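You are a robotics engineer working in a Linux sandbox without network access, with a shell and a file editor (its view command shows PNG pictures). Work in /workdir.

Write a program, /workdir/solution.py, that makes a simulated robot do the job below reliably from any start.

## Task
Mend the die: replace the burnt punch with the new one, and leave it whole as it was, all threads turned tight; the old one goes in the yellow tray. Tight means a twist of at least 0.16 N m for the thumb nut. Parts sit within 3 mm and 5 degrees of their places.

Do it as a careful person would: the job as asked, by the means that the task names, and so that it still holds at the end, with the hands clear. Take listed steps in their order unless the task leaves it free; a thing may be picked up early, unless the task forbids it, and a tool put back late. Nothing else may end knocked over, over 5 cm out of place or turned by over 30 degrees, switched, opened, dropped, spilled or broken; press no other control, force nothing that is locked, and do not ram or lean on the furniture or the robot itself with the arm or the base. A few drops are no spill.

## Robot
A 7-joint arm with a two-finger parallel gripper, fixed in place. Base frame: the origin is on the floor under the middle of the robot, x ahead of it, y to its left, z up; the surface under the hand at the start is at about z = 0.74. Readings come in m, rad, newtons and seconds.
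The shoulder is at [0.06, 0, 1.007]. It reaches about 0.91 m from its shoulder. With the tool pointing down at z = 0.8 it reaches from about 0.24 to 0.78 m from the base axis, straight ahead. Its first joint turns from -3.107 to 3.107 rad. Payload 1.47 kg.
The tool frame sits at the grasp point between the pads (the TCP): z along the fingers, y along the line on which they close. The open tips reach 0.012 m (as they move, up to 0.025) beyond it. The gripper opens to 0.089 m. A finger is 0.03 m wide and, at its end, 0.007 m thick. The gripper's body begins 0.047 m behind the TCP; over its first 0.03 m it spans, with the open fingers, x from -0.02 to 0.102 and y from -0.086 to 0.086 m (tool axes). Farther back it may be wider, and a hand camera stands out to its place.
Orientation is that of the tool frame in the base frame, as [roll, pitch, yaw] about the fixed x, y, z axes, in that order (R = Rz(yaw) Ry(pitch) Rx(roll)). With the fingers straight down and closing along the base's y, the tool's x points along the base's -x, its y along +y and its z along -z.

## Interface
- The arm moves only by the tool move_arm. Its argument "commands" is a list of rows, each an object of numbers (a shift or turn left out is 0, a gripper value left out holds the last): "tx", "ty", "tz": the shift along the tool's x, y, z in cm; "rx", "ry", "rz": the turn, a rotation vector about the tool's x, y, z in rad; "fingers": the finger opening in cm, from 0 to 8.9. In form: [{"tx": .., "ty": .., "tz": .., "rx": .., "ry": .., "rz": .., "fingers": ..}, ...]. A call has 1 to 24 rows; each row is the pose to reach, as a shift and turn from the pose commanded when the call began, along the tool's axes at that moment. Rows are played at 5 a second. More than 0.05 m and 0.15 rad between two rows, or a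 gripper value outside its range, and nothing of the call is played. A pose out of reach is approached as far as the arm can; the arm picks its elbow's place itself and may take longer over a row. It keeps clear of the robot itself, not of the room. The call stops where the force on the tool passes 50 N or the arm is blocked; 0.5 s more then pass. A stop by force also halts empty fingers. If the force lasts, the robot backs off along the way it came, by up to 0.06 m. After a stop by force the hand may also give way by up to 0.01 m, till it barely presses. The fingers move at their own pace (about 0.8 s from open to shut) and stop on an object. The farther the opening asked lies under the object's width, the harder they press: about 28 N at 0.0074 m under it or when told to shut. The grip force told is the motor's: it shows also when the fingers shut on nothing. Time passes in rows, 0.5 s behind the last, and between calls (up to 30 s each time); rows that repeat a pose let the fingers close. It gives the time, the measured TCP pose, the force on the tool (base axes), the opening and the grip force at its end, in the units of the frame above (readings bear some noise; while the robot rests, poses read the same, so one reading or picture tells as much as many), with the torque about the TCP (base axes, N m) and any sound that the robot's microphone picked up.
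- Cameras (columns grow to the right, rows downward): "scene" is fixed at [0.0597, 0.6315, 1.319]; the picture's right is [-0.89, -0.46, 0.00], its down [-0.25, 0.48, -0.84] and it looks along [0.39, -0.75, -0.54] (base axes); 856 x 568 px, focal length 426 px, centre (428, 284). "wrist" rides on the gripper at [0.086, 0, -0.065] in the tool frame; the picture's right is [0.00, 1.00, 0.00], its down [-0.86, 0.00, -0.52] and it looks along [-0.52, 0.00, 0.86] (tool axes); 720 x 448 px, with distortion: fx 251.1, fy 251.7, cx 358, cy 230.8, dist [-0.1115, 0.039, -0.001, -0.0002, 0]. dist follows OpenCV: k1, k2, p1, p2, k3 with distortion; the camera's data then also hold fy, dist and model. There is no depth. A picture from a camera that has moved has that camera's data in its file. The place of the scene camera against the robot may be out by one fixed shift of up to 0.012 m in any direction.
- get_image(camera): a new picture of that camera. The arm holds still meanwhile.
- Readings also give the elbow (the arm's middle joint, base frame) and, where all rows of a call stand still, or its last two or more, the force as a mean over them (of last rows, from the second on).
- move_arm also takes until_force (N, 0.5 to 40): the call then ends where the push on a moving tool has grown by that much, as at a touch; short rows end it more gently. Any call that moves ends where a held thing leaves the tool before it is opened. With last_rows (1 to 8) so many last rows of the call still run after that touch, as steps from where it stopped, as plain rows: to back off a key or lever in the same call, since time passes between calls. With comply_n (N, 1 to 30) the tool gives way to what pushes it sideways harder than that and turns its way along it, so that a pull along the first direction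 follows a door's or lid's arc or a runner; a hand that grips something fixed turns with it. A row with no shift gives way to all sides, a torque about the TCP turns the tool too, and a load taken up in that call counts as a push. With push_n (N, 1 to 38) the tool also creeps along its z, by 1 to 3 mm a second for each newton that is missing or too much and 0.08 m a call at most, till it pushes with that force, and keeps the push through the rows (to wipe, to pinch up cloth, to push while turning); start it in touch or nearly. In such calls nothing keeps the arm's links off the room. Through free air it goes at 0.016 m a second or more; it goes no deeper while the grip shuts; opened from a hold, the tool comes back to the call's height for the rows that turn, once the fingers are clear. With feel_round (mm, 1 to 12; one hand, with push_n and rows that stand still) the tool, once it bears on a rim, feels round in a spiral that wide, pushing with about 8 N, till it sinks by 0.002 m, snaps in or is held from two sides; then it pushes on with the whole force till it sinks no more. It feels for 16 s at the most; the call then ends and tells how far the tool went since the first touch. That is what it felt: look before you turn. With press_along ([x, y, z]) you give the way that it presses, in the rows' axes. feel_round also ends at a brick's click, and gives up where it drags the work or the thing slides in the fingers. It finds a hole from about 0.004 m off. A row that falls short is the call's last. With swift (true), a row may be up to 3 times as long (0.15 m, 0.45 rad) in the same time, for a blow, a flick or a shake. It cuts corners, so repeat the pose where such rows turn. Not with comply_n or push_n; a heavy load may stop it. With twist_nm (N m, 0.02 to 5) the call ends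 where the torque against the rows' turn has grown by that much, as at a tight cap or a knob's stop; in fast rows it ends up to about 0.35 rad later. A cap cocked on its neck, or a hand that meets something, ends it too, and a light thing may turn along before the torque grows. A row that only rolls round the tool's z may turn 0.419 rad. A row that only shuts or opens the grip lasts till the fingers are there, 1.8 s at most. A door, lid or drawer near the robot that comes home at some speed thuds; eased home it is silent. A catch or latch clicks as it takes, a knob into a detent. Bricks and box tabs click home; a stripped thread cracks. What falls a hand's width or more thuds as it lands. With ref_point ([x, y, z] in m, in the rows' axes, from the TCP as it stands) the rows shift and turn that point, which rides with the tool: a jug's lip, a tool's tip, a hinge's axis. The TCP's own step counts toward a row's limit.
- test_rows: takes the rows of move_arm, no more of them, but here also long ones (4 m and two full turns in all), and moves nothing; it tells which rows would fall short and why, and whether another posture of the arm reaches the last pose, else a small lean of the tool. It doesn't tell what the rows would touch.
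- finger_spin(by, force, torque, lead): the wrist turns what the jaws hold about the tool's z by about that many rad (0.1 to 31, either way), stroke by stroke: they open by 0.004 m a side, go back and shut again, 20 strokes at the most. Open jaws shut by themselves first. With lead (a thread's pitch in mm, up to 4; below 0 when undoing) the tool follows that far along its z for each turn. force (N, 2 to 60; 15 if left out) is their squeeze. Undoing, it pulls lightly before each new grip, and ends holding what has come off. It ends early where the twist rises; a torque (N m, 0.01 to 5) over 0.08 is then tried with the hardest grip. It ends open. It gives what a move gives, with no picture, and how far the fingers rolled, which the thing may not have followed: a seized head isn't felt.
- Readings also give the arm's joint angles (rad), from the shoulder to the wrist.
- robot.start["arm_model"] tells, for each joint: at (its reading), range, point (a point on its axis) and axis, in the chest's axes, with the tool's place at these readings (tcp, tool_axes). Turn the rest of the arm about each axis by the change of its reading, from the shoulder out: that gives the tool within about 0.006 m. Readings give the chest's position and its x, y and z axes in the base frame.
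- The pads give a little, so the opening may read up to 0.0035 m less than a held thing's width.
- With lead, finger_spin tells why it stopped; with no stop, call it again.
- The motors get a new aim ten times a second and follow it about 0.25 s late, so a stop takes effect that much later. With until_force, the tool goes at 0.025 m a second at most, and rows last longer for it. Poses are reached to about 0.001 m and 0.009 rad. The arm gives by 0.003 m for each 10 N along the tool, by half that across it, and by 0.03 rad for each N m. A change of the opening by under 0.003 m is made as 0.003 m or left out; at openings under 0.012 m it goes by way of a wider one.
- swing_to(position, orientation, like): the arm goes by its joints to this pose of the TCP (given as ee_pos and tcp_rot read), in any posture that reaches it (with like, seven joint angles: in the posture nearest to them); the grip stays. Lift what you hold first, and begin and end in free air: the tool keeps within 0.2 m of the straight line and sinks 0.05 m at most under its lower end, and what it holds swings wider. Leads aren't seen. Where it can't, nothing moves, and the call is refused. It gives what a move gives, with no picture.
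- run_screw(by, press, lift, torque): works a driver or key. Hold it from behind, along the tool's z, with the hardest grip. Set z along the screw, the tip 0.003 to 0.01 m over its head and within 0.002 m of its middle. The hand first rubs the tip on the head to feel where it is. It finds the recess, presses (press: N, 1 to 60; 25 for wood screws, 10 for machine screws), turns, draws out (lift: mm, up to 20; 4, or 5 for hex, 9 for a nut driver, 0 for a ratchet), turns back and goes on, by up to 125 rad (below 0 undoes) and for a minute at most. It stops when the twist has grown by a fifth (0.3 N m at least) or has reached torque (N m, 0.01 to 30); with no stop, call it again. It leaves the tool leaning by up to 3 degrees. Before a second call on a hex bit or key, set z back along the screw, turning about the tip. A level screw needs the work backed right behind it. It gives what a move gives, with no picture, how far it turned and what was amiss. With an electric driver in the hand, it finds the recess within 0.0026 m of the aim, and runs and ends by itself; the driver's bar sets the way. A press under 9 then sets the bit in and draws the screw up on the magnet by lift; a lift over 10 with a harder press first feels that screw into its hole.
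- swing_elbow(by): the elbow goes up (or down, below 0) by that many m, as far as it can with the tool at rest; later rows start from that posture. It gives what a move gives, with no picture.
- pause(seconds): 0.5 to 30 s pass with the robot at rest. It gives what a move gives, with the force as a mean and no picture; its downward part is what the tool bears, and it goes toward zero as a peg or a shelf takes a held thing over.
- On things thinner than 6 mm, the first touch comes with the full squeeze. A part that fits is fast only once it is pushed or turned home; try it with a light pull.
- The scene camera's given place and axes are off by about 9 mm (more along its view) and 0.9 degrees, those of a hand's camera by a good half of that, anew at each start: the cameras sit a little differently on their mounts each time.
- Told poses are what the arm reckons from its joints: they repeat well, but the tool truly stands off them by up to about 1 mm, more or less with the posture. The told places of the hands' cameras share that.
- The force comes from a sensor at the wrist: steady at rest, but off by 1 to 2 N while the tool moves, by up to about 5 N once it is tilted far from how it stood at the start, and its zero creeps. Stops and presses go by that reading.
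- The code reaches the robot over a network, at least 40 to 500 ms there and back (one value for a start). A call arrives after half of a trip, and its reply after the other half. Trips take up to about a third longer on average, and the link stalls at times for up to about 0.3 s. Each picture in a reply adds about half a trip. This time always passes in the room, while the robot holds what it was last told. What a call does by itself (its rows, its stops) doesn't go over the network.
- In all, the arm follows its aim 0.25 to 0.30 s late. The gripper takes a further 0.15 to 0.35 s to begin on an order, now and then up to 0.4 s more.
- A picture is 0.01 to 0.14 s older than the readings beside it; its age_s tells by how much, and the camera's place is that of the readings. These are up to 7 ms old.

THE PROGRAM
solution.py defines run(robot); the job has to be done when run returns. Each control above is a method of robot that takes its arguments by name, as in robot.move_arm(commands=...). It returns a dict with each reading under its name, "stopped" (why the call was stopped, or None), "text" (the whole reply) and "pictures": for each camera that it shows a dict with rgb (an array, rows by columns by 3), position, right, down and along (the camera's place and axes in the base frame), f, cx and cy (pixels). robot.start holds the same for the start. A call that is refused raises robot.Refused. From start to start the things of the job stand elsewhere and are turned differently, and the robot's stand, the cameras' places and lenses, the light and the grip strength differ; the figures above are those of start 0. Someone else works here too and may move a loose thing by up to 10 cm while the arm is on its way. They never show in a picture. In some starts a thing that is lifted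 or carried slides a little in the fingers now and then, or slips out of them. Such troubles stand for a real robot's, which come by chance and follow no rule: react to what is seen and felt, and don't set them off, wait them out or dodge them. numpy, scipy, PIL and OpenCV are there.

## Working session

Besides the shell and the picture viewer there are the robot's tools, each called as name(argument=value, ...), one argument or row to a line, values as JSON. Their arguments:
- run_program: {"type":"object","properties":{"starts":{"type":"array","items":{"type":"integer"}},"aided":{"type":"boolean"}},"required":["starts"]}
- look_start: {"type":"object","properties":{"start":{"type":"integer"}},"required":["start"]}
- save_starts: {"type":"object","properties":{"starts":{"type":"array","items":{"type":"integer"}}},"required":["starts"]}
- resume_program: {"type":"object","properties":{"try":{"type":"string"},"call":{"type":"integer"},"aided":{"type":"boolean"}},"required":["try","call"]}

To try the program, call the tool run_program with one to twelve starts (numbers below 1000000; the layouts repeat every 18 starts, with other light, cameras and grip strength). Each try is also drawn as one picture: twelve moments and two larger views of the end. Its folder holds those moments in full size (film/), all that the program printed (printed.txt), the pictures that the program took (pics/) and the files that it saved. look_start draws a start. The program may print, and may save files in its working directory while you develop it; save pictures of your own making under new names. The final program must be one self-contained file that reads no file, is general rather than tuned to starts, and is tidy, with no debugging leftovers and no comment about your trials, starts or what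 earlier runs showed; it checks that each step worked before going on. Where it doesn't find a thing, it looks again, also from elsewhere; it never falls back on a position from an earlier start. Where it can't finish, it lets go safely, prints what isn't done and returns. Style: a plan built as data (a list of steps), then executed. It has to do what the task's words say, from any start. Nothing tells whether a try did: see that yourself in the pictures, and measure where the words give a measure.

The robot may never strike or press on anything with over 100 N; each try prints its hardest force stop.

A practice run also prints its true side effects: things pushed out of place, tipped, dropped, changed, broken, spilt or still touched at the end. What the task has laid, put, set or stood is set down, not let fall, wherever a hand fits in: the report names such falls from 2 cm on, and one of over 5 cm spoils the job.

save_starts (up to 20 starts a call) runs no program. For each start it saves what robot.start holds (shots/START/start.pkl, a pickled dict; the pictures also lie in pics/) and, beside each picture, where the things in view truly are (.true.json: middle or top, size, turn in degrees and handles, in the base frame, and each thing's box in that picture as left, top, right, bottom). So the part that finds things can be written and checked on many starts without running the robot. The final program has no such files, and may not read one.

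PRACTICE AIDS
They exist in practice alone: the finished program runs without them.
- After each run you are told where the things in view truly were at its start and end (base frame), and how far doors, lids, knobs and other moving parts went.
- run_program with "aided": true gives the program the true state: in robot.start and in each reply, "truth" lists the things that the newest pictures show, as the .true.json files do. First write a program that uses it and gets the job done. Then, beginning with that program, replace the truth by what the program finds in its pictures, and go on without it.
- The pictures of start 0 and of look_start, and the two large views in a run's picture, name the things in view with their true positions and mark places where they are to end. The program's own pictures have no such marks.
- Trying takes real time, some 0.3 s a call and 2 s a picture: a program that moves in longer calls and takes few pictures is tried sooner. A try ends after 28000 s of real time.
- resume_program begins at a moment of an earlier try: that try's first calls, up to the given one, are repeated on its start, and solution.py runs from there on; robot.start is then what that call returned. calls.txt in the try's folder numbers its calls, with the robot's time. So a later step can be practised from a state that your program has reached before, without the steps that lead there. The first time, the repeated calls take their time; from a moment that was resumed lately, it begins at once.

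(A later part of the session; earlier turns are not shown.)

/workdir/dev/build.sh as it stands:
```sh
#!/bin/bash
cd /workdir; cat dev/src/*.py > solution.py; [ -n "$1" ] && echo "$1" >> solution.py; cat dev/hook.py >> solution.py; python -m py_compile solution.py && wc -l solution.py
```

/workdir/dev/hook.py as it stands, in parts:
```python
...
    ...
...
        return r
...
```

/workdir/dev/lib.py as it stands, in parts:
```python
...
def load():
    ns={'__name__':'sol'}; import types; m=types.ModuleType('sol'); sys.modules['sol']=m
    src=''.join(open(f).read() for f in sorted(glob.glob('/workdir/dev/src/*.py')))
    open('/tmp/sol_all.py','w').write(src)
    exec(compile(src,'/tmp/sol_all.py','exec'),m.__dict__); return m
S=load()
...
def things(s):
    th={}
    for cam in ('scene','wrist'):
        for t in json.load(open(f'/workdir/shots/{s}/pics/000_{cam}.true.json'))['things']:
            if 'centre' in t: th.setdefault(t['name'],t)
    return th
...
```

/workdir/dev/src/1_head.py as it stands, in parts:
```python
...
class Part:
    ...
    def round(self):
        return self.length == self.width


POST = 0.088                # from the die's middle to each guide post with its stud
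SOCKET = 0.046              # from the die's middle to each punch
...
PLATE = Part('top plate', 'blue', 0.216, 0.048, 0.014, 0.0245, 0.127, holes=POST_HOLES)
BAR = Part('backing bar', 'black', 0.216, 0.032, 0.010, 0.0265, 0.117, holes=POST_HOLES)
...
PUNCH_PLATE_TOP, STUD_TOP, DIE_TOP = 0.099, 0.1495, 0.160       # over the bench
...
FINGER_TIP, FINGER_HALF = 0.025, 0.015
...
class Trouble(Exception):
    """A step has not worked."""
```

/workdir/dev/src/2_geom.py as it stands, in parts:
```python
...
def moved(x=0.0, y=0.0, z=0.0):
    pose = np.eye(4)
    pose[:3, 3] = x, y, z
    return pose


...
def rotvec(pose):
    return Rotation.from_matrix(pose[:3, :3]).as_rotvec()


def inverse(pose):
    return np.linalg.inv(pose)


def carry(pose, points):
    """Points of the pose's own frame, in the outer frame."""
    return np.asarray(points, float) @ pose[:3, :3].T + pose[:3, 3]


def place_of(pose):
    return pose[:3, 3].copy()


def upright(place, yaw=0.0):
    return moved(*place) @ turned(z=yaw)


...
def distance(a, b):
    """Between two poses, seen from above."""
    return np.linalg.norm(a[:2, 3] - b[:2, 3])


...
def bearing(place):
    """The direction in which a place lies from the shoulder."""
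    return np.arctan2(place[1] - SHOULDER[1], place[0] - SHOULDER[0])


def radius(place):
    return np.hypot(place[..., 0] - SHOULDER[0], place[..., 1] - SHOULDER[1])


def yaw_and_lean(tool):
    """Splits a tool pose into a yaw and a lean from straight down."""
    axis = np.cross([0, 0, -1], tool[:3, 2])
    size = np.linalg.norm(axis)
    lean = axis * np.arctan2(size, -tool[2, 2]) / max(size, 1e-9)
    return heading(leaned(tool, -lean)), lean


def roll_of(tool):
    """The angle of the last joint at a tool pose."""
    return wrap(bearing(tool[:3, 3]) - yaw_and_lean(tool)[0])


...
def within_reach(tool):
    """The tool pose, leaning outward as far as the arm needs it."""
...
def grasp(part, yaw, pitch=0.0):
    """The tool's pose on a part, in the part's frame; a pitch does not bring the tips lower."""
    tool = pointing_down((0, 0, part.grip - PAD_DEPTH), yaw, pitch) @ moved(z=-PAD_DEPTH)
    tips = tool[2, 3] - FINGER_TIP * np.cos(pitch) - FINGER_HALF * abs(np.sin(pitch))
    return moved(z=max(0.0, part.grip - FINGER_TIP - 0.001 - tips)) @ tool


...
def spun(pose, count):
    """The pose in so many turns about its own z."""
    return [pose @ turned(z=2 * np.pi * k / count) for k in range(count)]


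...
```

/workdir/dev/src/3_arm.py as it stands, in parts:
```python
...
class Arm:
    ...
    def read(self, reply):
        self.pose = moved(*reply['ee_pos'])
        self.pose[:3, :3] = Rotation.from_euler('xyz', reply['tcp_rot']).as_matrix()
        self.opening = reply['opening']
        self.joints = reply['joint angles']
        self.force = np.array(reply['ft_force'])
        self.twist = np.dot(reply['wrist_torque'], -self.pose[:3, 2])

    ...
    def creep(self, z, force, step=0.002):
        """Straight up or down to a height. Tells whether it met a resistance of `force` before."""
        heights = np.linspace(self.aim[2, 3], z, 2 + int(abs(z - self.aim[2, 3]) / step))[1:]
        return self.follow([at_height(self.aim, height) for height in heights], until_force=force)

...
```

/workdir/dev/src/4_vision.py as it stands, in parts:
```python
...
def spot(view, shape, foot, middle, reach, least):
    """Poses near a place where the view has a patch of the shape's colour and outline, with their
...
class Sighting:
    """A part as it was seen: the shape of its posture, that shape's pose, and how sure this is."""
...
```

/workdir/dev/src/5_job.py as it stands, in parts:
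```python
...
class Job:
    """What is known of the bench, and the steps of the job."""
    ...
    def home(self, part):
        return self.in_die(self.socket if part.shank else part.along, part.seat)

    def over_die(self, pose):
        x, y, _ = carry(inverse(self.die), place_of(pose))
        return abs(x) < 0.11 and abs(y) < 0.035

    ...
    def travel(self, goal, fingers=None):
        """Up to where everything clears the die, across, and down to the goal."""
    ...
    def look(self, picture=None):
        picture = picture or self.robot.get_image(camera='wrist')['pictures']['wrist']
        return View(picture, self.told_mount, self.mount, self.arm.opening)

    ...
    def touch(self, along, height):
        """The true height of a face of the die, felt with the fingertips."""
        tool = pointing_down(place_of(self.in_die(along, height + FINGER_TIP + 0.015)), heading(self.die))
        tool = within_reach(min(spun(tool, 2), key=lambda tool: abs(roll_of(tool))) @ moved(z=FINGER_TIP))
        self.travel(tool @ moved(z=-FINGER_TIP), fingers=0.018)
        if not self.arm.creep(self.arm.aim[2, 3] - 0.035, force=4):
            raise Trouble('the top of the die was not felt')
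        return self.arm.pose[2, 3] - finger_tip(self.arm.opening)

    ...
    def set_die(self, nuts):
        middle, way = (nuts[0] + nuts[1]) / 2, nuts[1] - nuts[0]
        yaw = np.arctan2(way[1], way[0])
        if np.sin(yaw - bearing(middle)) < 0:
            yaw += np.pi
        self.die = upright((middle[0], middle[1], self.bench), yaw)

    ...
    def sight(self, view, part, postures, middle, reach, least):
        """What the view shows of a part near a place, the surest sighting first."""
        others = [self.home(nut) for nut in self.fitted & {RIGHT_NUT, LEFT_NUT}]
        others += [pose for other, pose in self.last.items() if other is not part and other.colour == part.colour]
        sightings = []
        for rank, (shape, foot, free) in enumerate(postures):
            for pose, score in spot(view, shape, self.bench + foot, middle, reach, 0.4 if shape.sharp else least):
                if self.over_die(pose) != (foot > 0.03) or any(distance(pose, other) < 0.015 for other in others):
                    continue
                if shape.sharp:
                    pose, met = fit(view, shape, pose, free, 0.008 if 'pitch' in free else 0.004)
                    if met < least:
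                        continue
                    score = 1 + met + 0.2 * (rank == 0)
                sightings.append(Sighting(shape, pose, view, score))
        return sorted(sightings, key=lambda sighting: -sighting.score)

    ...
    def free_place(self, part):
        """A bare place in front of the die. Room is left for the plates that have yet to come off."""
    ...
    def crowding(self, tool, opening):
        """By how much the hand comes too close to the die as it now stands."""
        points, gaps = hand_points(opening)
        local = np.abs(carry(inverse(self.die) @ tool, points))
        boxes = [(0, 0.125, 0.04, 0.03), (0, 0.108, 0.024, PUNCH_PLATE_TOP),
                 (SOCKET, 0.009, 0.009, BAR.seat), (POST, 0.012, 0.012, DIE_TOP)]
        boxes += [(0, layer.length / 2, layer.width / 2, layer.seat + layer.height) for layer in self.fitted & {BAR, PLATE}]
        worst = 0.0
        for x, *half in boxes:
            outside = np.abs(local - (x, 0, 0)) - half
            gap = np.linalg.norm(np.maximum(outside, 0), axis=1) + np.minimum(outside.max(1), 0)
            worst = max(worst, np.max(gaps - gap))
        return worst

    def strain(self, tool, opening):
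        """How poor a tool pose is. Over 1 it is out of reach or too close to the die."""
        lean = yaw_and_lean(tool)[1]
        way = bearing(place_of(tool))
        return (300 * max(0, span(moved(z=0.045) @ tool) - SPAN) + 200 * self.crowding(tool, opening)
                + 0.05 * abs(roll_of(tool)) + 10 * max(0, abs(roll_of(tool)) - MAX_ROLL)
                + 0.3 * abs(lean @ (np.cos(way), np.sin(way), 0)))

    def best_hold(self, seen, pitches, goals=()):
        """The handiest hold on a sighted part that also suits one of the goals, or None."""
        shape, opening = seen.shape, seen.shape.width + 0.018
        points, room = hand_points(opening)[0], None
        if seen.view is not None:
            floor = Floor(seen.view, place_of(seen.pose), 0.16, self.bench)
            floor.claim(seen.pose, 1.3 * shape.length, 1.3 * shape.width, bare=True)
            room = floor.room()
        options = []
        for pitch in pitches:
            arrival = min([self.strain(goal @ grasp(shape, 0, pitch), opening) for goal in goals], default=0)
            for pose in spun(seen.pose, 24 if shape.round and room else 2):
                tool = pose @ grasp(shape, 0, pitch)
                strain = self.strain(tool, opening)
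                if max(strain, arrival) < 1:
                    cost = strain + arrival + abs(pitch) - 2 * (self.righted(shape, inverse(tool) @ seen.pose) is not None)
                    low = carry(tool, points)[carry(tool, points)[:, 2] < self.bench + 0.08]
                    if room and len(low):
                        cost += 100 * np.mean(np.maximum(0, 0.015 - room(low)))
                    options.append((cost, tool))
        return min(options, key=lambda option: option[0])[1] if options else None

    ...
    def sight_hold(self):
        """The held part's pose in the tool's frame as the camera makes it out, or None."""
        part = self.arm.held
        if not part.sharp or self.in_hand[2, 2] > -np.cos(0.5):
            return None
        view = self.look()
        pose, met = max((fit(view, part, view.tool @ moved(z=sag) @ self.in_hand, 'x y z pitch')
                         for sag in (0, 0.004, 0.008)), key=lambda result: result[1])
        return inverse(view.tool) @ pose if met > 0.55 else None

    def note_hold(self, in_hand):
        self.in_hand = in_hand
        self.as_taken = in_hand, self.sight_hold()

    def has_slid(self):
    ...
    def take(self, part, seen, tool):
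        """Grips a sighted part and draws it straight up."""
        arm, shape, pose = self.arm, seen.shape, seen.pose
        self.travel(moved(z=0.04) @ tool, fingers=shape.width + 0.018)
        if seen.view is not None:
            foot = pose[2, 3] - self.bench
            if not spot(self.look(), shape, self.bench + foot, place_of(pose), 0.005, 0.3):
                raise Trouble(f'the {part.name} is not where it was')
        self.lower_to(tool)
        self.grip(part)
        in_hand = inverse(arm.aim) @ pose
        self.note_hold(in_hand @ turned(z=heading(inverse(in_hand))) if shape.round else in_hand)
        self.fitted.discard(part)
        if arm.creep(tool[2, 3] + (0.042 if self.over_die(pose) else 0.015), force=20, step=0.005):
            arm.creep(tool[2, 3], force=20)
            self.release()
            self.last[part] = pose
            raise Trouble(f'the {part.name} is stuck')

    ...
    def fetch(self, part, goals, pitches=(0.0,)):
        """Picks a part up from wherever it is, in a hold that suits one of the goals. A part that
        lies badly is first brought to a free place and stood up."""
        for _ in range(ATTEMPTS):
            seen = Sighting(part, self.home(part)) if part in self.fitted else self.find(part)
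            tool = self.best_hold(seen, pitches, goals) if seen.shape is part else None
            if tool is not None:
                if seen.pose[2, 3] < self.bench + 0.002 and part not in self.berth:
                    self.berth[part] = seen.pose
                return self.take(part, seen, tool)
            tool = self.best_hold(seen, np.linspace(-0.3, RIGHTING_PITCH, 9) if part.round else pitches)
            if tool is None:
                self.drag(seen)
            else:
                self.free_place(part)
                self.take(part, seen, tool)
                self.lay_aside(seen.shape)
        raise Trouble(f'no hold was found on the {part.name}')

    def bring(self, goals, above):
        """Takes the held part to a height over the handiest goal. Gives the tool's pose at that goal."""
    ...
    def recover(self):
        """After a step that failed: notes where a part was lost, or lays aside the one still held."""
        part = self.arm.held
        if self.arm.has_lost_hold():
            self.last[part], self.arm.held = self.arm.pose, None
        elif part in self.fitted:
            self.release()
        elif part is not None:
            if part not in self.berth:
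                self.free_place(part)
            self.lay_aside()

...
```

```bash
        if not spot(self.look(), TRAY, self.bench, place_of(tray.pose), 0.012, 0.4):
            raise Trouble('the tray is not where it was')
        self.set_down(tool)
        if not self.in_tray(self.find(TRAY)):
            raise Trouble('the burnt punch is not in the tray')

    # ------------------------------------------------------------ the nuts

    def nut_hold(self, nut):
        """The nut's home, turned to face outward, and the pitch with which the arm reaches over it."""
        place = place_of(self.home(nut))
        home = upright(place, bearing(place))
        for pitch in np.arange(0, 0.2, 0.005):
            if span(moved(z=0.016) @ home @ grasp(nut, 0, pitch)) <= SPAN:
                return home, pitch
        raise Trouble(f'the {nut.name} is out of reach')

    def nut_is_fast(self):
        """A light pull on the gripped nut."""
        return self.arm.creep(self.arm.aim[2, 3] + 0.005, force=4, step=0.001)

    def unscrew(self, nut):
        """Turns a nut off its stud, stroke by stroke, and ends holding it."""
        arm = self.arm
        home, pitch = self.nut_hold(nut)
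        seat = home @ grasp(nut, 0, pitch)
        self.travel(moved(z=0.03) @ seat @ turned(z=MAX_ROLL), fingers=nut.width + 0.014)
        self.lower_to(seat @ turned(z=MAX_ROLL))
        for stroke in range(1, 15):
            place = place_of(seat) + (0, 0, min(stroke * 2 * MAX_ROLL * THREAD_LEAD, STUD_TOP - nut.seat + 0.001))
            self.grip(nut)
            arm.roll(-2 * MAX_ROLL, place)
            self.fitted.discard(nut)
            if not self.nut_is_fast():
                return self.note_hold(inverse(grasp(nut, 0)))
            self.fitted.add(nut)
            self.release(0.008)
            arm.roll(2 * MAX_ROLL, place)
        raise Trouble(f'the {nut.name} does not come off')

    def start_nut(self, nut):
        """Sets a nut on its stud and turns it till the thread takes."""
        arm = self.arm
        home, pitch = self.nut_hold(nut)
        goal = moved(z=STUD_TOP - nut.seat) @ home
        self.fetch(nut, [moved(z=-0.035) @ goal] * 0, (pitch,))
        tool = self.bring([goal], 0.0)
        if not arm.creep(tool[2, 3] - 0.004, force=4, step=0.001):
            raise Trouble('the stud was not felt')
        arm.roll(MAX_ROLL, place_of(at_height(tool, arm.pose[2, 3] - 0.001)), twist_nm=0.1)
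        if not self.nut_is_fast():
            raise Trouble(f'the thread of the {nut.name} did not take')
        self.release(0.008)
        self.fitted.add(nut)
        self.last.pop(nut)

    def tighten(self, nut):
        """Runs a started nut down, then turns it in small steps till the twist is reached."""
        arm = self.arm
        home, pitch = self.nut_hold(nut)
        seat = home @ grasp(nut, 0, pitch)
        rise = STUD_TOP - nut.seat - 0.001
        self.travel(moved(z=rise + 0.03) @ seat @ turned(z=-MAX_ROLL), fingers=nut.width + 0.014)
        self.lower_to(moved(z=rise) @ seat @ turned(z=-MAX_ROLL))
        for _ in range(14):
            turn, rate = (2 * MAX_ROLL, 0.41) if rise > 0.0015 else (3.4, 0.15)
            rise = max(0.0, rise - turn * THREAD_LEAD)
            self.grip(nut)
            seated = arm.roll(turn, place_of(seat) + (0, 0, rise), rate, twist_nm=0.1)
            self.release(0.008)
            if seated:
                break
            arm.roll(-turn, place_of(seat) + (0, 0, rise))
        arm.go(seat @ turned(z=-0.9))
        zero = arm.twist
        self.grip(nut)
        for _ in range(15):
            arm.roll(0.12, place_of(seat), rate=0.04)
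            if arm.twist - zero > TIGHT:
                break
        else:
            raise Trouble(f'the {nut.name} does not get tight')
        self.release()
        if abs(self.touch(nut.along, DIE_TOP) - self.bench - DIE_TOP) > 0.003:
            raise Trouble(f'the {nut.name} is not down on the plate')

    def withdraw(self):
        self.travel(at_height(self.arm.aim, self.bench + 0.32))


PLAN = [
    ('find the die', Job.find_die),
    ('feel its height', Job.feel_height),
    ('calibrate the camera', Job.calibrate),
    ('find the new punch', Job.find, NEW_PUNCH),
    ('find the tray', Job.find, TRAY),
    ('take off the right thumb nut', Job.take_off, RIGHT_NUT),
    ('take off the left thumb nut', Job.take_off, LEFT_NUT),
    ('take off the top plate', Job.take_off, PLATE),
    ('take off the backing bar', Job.take_off, BAR),
    ('find the burnt punch', Job.find_burnt_punch),
    ('put the burnt punch in the tray', Job.discard_old_punch),
    ('put the new punch in', Job.put_in, NEW_PUNCH),
    ('put the backing bar back', Job.put_in, BAR),
    ('put the top plate back', Job.put_in, PLATE),
    ('start the left thumb nut', Job.start_nut, LEFT_NUT),
    ('turn the left thumb nut tight', Job.tighten, LEFT_NUT),
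    ('start the right thumb nut', Job.start_nut, RIGHT_NUT),
    ('turn the right thumb nut tight', Job.tighten, RIGHT_NUT),
    ('see that the burnt punch is still in the tray', Job.discard_old_punch),
]


def attempt(job, name, action, *arguments):
    """Does one step, again from its beginning whenever it fails. Tells whether it was done."""
    for _ in range(ATTEMPTS):
        try:
            job.recover()
            action(job, *arguments)
            return True
        except (Trouble, job.robot.Refused) as trouble:
            print(f'{name}: {trouble}')
    return False


def run(robot):
    job = Job(robot)
    for number, step in enumerate(PLAN):
        if not attempt(job, *step):
            print('Not done: ' + '; '.join(name for name, *_ in PLAN[number:]) + '.')
            break
    else:
        print('The die is mended.')
    attempt(job, 'withdraw', Job.withdraw)
E
sed -i 's/self.fetch(nut, \[moved(z=-0.035) @ goal\] \* 0, (pitch,))/self.fetch(nut, (), (pitch,))/' src/5_job.py
cat > hook.py <<'E'


# ======== development hook (not part of the final program)
import pickle as _pickle, time as _time, builtins as _b
_LOG = []
_NOTES = open('notes.txt', 'w')
np.set_printoptions(linewidth=250, suppress=True)
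_STATE = {'t': 0.0, 'job': None}
def note(*a):
    _b.print('[%4.0f #%d]' % (_STATE['t'], len(_LOG)), *a, file=_NOTES, flush=True)
def print(*a):
    note('PRINT', *a); _b.print('[%.0f]' % _STATE['t'], *a)
def _short(a):
    if isinstance(a, Part): return a.name + ('(side)' if a.length == HEAD else '')
    if isinstance(a, Sighting): return '<%s %s %.2f>' % (_short(a.shape), _short(a.pose), a.score)
    if isinstance(a, np.ndarray) and a.shape == (4, 4):
        return '%s/%s' % (np.round(a[:3, 3], 4), np.round(np.degrees(Rotation.from_matrix(a[:3, :3]).as_euler('xyz')), 1))
    if isinstance(a, (float, np.floating)): return '%.4f' % a
    if isinstance(a, list): return '[' + ', '.join(_short(x) for x in a[:4]) + ']'
    if isinstance(a, (bool, np.bool_, str, type(None))): return str(a)
    return '.'
def _trace(cls, name, extra=None, args=1):
    f = cls.__dict__[name]
    def g(self, *a, **k):
        r = f(self, *a, **k)
        note('  ', name, *[_short(x) for x in a if not isinstance(x, View)][:args], '->', _short(r), extra(self) if extra else '')
        return r
    setattr(cls, name, g)
def _truth_in_hand(job):
    part = job.arm.held; out = ''
    for t in _LOG[-1][2].get('truth', []):
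        if 'centre' in t and part.name.split()[-1] in t['name']:
            c = carry(inverse(job.arm.pose), t['centre']) - carry(job.in_hand, (0, 0, part.height / 2))
            if np.linalg.norm(c) < 0.03: out += ' TRUE off %s tilt %s' % (np.round(c * 1000, 1), t.get('tilt'))
    return out
_trace(Job, 'sight'); _trace(Job, 'find'); _trace(Job, 'best_hold'); _trace(Job, 'drag'); _trace(Job, 'touch'); _trace(Job, 'in_tray', args=0)
_trace(Job, 'free_place', lambda j: {p.name: np.round(carry(inverse(j.die), place_of(b))[:2], 3).tolist() for p, b in j.berth.items()})
_trace(Job, 'sight_hold', _truth_in_hand); _trace(Job, 'has_slid', lambda j: _short(j.in_hand)); _trace(Job, 'bring', args=0)
_trace(Job, 'release', lambda j: 'z %.4f' % j.arm.pose[2, 3], 0); _trace(Job, 'nut_is_fast', args=0)
_trace(Arm, 'unwind', lambda a: np.round(a.joints, 2))
_roll = Arm.roll
def _r(self, angle, place, rate=0.41, **o):
    r = _roll(self, angle, place, rate, **o)
    if r or rate < 0.1: note('     roll %.2f' % angle, r, 'twist %.2f' % self.twist, 'j7', self.joints[6])
    return r
Arm.roll = _r
_attempt = attempt
def attempt(job, name, *a):
    _STATE['job'] = job; _STATE['step'] = name; note('==', name); r = _attempt(job, name, *a)
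    if name.startswith('calib') and r:
        m = inverse(job.told_mount) @ job.mount
        note('calib', np.round(np.r_[place_of(m), rotvec(m)] * 1000, 2), np.round([carry(job.home(n), (0, 0, HEAD)) for n in (RIGHT_NUT, LEFT_NUT)], 4).tolist(), 'gap')
    return r
class _Spy:
    def __init__(self, robot):
        self._r = robot; self.start = robot.start; self.Refused = robot.Refused
        self._keep('start', {}, robot.start)
    def _keep(self, name, kw, r):
        k = {a: b for a, b in r.items() if a != 'pictures'}
        k['pictures'] = {c: {a: (b if a != 'rgb' else cv2.imencode('.png', b)[1]) for a, b in p.items()} for c, p in (r.get('pictures') or {}).items() if c == 'wrist'}
        _LOG.append((name, kw, k))
        _STATE['t'] = r.get('time', _STATE['t'])
        if r.get('stopped') and not any(w in str(r['stopped']) for w in ('grew', 'grown', 'as was asked')): note('STOP', r['stopped'], r['ee_pos'])
        if 'heard' in r.get('text', ''): note('HEARD', [l for l in r['text'].split('\n') if 'heard' in l])
    def __getattr__(self, name):
        f = getattr(self._r, name)
        def call(**kw):
            if name == 'move_arm' and 'DROP' in globals(): return DROP(self, f, kw)
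            r = f(**kw); self._keep(name, kw, r); return r
        return call
_run = run
def run(robot):
    t = _time.time()
    try:
        _run(_Spy(robot))
    finally:
        _pickle.dump(_LOG, open('log.pkl', 'wb'))
        note('real time %.0f' % (_time.time() - t))
E
./build.sh; cd /workdir; python -m pyflakes solution.py 2>/dev/null | head
```

```text
1241 solution.py
```

```bash
cd /workdir/dev; cat > ed.py <<'E'
import glob
def sub(old,new,count=1):
    hits=[p for p in glob.glob('/workdir/dev/src/*.py') if old in open(p).read()]
    assert len(hits)==1,(len(hits),old)
    s=open(hits[0]).read(); assert s.count(old)==count,(s.count(old),old); open(hits[0],'w').write(s.replace(old,new))
E
python - <<'E'
from ed import sub
sub("""        tool = within_reach(min(spun(tool, 2), key=lambda tool: abs(roll_of(tool))) @ moved(z=FINGER_TIP))
        self.travel(tool @ moved(z=-FINGER_TIP), fingers=0.018)
        if not self.arm.creep(self.arm.aim[2, 3] - 0.035, force=4):""","""        self.travel(min(spun(tool, 2), key=lambda tool: abs(roll_of(tool))), fingers=0.018)
        if not self.arm.creep(tool[2, 3] - 0.035, force=4):""")
sub("""        if not part.sharp or self.in_hand[2, 2] > -np.cos(0.5):
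            return None
        view""","""        view""")
sub("""    def note_hold(self, in_hand):
        self.in_hand = in_hand
        self.as_taken = in_hand, self.sight_hold()
""","""    def note_hold(self, shape, in_hand):
        self.in_hand = in_hand
        self.as_taken = in_hand, self.sight_hold() if shape.sharp and in_hand[2, 2] < -np.cos(0.5) else None
""")
sub("self.note_hold(in_hand @ turned","self.note_hold(shape, in_hand @ turned")
sub("self.note_hold(inverse(grasp(nut, 0)))","self.note_hold(nut, inverse(grasp(nut, 0)))")
sub("""(SOCKET, 0.009, 0.009, BAR.seat), (POST, 0.012, 0.012, DIE_TOP)]""","""(SOCKET, 0.009, 0.009, BAR.seat), (POST, 0.012, 0.012, DIE_TOP if PLATE in self.fitted else STUD_TOP)]""")
sub("""        self.free_place(part)
        if part.along and""","""        if part not in self.berth:
            self.free_place(part)
        if part.along and""")
sub("""        tool = self.bring([goal], 0.0)
""","""        tool, square = self.bring([goal], 0.0), goal @ grasp(nut, 0, pitch)
        if distance(tool, square) > 0.0015 or np.linalg.norm(rotvec(inverse(square) @ tool)) > 0.05:
            raise Trouble(f'the {nut.name} has slid too far in the fingers to be turned')
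""")
sub("""                if self.over_die(pose) != (foot > 0.03) or any(distance(pose, other) < 0.015 for other in others):""",
"""                if (self.over_die(pose) != (foot > 0.03) or radius(place_of(pose)) > 0.9
                        or any(distance(pose, other) < 0.015 for other in others)):""")
sub("""            foot = pose[2, 3] - self.bench
            if not spot(self.look(), shape, self.bench + foot, place_of(pose), 0.005, 0.3):
                raise""","""            if not spot(self.look(), shape, pose[2, 3], place_of(pose), 0.005, 0.3):
                raise""")
sub("""        if seen.view is not None:
            if not spot(self.look(), shape, pose[2, 3], place_of(pose), 0.005, 0.3):
                raise Trouble""","""        if seen.view is not None and not spot(self.look(), shape, pose[2, 3], place_of(pose), 0.005, 0.3):
            raise Trouble""")
E
./build.sh
cat > t6.py <<'E'
from lib import *
import time
# offline check of hold choice for every layout
class R: pass
for s in range(18):
    th=things(s); j=S.Job.__new__(S.Job); j.bench=0.74; j.fitted=set(); j.last={}
    if 'blue top plate' not in th: print(s,'no truth'); continue
    c=np.array(th['blue top plate']['centre']); y=np.radians(th['blue top plate']['yaw']); w=np.array([np.cos(y),np.sin(y),0])
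    j.set_die([c-0.088*w,c+0.088*w]); j.socket=-S.SOCKET
    out='%d r %.2f'%(s,S.radius(c)); t0=time.time()
    def show(t): return 'None' if t is None else 'roll %.1f lean %.2f'%(S.roll_of(t),np.linalg.norm(S.yaw_and_lean(t)[1]))
    if 'yellow tray' in th:
        tp=S.upright((*th['yellow tray']['centre'][:2],0.74),np.radians(th['yellow tray']['yaw']))
        goals=[S.upright(S.carry(tp,(x,y,0.004)),S.bearing(S.place_of(tp))+t) for x,y in ((0,0),(-0.025,0),(0.025,0),(0,-0.012),(0,0.012)) for t in np.arange(-4,5)*0.3]
        out+=' | tray r %.2f '%S.radius(S.place_of(tp))+show(j.best_hold(S.Sighting(S.OLD_PUNCH,j.home(S.OLD_PUNCH)),np.arange(0,0.61,0.05),goals))
    out+=' | socket ok '+str([round(p,2) for p in np.arange(-0.2,0.41,0.05) if min(j.strain(g@S.grasp(S.NEW_PUNCH,0,p),0.04) for g in S.spun(j.home(S.NEW_PUNCH),2))<1])
    j.fitted={S.BAR,S.PLATE}; out+=' | plate '+show(j.best_hold(S.Sighting(S.PLATE,j.home(S.PLATE)),(0,)))
    j.fitted={S.BAR}; out+=' bar '+show(j.best_hold(S.Sighting(S.BAR,j.home(S.BAR)),(0,)))
    print(out,'%.1fs'%(time.time()-t0))
E
python t6.py
```

```text
1240 solution.py
0 r 0.60 | socket ok [np.float64(-0.2), np.float64(-0.15), np.float64(-0.1), np.float64(-0.05), np.float64(-0.0), np.float64(0.05), np.float64(0.1), np.float64(0.15), np.float64(0.2), np.float64(0.25), np.float64(0.3), np.float64(0.35), np.float64(0.4)] | plate roll -1.2 lean 0.00 bar roll -1.2 lean 0.00 0.0s
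1 r 0.65 | tray r 0.64 roll 1.6 lean 0.00 | socket ok [np.float64(-0.2), np.float64(-0.15), np.float64(-0.1), np.float64(-0.05), np.float64(-0.0), np.float64(0.05), np.float64(0.1), np.float64(0.15), np.float64(0.2), np.float64(0.25), np.float64(0.3), np.float64(0.35), np.float64(0.4)] | plate roll -1.5 lean 0.00 bar roll -1.5 lean 0.00 0.6s
2 r 0.60 | socket ok [np.float64(-0.2), np.float64(-0.15), np.float64(-0.1), np.float64(-0.05), np.float64(-0.0), np.float64(0.05), np.float64(0.1), np.float64(0.15), np.float64(0.2), np.float64(0.25), np.float64(0.3), np.float64(0.35), np.float64(0.4)] | plate roll -1.2 lean 0.00 bar roll -1.2 lean 0.00 0.0s
3 r 0.63 | socket ok [np.float64(-0.2), np.float64(-0.15), np.float64(-0.1), np.float64(-0.05), np.float64(-0.0), np.float64(0.05), np.float64(0.1), np.float64(0.15), np.float64(0.2), np.float64(0.25), np.float64(0.3), np.float64(0.35), np.float64(0.4)] | plate roll -1.3 lean 0.00 bar roll -1.3 lean 0.00 0.0s
4 r 0.65 | socket ok [np.float64(-0.2), np.float64(-0.15), np.float64(-0.1), np.float64(-0.05), np.float64(-0.0), np.float64(0.05), np.float64(0.1), np.float64(0.15), np.float64(0.2), np.float64(0.25), np.float64(0.3), np.float64(0.35), np.float64(0.4)] | plate roll -1.5 lean 0.00 bar roll -1.5 lean 0.00 0.0s
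5 r 0.67 | socket ok [np.float64(-0.2), np.float64(-0.15), np.float64(-0.1), np.float64(-0.05), np.float64(-0.0), np.float64(0.05), np.float64(0.1), np.float64(0.15), np.float64(0.2), np.float64(0.25), np.float64(0.3), np.float64(0.35), np.float64(0.4)] | plate roll -1.4 lean 0.00 bar roll -1.4 lean 0.00 0.0s
6 r 0.67 | socket ok [np.float64(-0.2), np.float64(-0.15), np.float64(-0.1), np.float64(-0.05), np.float64(-0.0), np.float64(0.05), np.float64(0.1), np.float64(0.15), np.float64(0.2), np.float64(0.25), np.float64(0.3), np.float64(0.35), np.float64(0.4)] | plate roll -1.4 lean 0.00 bar roll -1.4 lean 0.00 0.0s
7 r 0.62 | socket ok [np.float64(-0.2), np.float64(-0.15), np.float64(-0.1), np.float64(-0.05), np.float64(-0.0), np.float64(0.05), np.float64(0.1), np.float64(0.15), np.float64(0.2), np.float64(0.25), np.float64(0.3), np.float64(0.35), np.float64(0.4)] | plate roll -1.3 lean 0.00 bar roll -1.3 lean 0.00 0.0s
8 r 0.57 | socket ok [np.float64(-0.2), np.float64(-0.15), np.float64(-0.1), np.float64(-0.05), np.float64(-0.0), np.float64(0.05), np.float64(0.1), np.float64(0.15), np.float64(0.2), np.float64(0.25), np.float64(0.3), np.float64(0.35), np.float64(0.4)] | plate roll -1.5 lean 0.00 bar roll -1.5 lean 0.00 0.0s
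9 r 0.62 | socket ok [np.float64(-0.2), np.float64(-0.15), np.float64(-0.1), np.float64(-0.05), np.float64(-0.0), np.float64(0.05), np.float64(0.1), np.float64(0.15), np.float64(0.2), np.float64(0.25), np.float64(0.3), np.float64(0.35), np.float64(0.4)] | plate roll -1.5 lean 0.00 bar roll -1.5 lean 0.00 0.0s
10 r 0.66 | socket ok [np.float64(-0.2), np.float64(-0.15), np.float64(-0.1), np.float64(-0.05), np.float64(-0.0), np.float64(0.05), np.float64(0.1), np.float64(0.15), np.float64(0.2), np.float64(0.25), np.float64(0.3), np.float64(0.35), np.float64(0.4)] | plate roll -1.4 lean 0.00 bar roll -1.4 lean 0.00 0.0s
11 r 0.60 | socket ok [np.float64(-0.2), np.float64(-0.15), np.float64(-0.1), np.float64(-0.05), np.float64(-0.0), np.float64(0.05), np.float64(0.1), np.float64(0.15), np.float64(0.2), np.float64(0.25), np.float64(0.3), np.float64(0.35), np.float64(0.4)] | plate roll -1.2 lean 0.00 bar roll -1.2 lean 0.00 0.1s
12 r 0.56 | tray r 0.58 roll -1.5 lean 0.00 | socket ok [np.float64(-0.2), np.float64(-0.15), np.float64(-0.1), np.float64(-0.05), np.float64(-0.0), np.float64(0.05), np.float64(0.1), np.float64(0.15), np.float64(0.2), np.float64(0.25), np.float64(0.3), np.float64(0.35), np.float64(0.4)] | plate roll -1.4 lean 0.00 bar roll -1.4 lean 0.00 0.7s
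13 r 0.67 | socket ok [np.float64(-0.2), np.float64(-0.15), np.float64(-0.1), np.float64(-0.05), np.float64(-0.0), np.float64(0.05), np.float64(0.1), np.float64(0.15), np.float64(0.2), np.float64(0.25), np.float64(0.3), np.float64(0.35), np.float64(0.4)] | plate roll -1.1 lean 0.00 bar roll -1.1 lean 0.00 0.0s
14 r 0.67 | socket ok [np.float64(-0.2), np.float64(-0.15), np.float64(-0.1), np.float64(-0.05), np.float64(-0.0), np.float64(0.05), np.float64(0.1), np.float64(0.15), np.float64(0.2), np.float64(0.25), np.float64(0.3), np.float64(0.35), np.float64(0.4)] | plate roll -1.4 lean 0.00 bar roll -1.4 lean 0.00 0.0s
15 r 0.68 | socket ok [np.float64(-0.2), np.float64(-0.15), np.float64(-0.1), np.float64(-0.05), np.float64(-0.0), np.float64(0.05), np.float64(0.1), np.float64(0.15), np.float64(0.2), np.float64(0.25), np.float64(0.3), np.float64(0.35), np.float64(0.4)] | plate roll -1.4 lean 0.00 bar roll -1.4 lean 0.00 0.0s
16 r 0.63 | socket ok [np.float64(-0.2), np.float64(-0.15), np.float64(-0.1), np.float64(-0.05), np.float64(-0.0), np.float64(0.05), np.float64(0.1), np.float64(0.15), np.float64(0.2), np.float64(0.25), np.float64(0.3), np.float64(0.35), np.float64(0.4)] | plate roll -1.3 lean 0.00 bar roll -1.3 lean 0.00 0.0s
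17 r 0.60 | socket ok [np.float64(-0.2), np.float64(-0.15), np.float64(-0.1), np.float64(-0.05), np.float64(-0.0), np.float64(0.05), np.float64(0.1), np.float64(0.15), np.float64(0.2), np.float64(0.25), np.float64(0.3), np.float64(0.35), np.float64(0.4)] | plate roll -1.2 lean 0.00 bar roll -1.2 lean 0.00 0.1s
```

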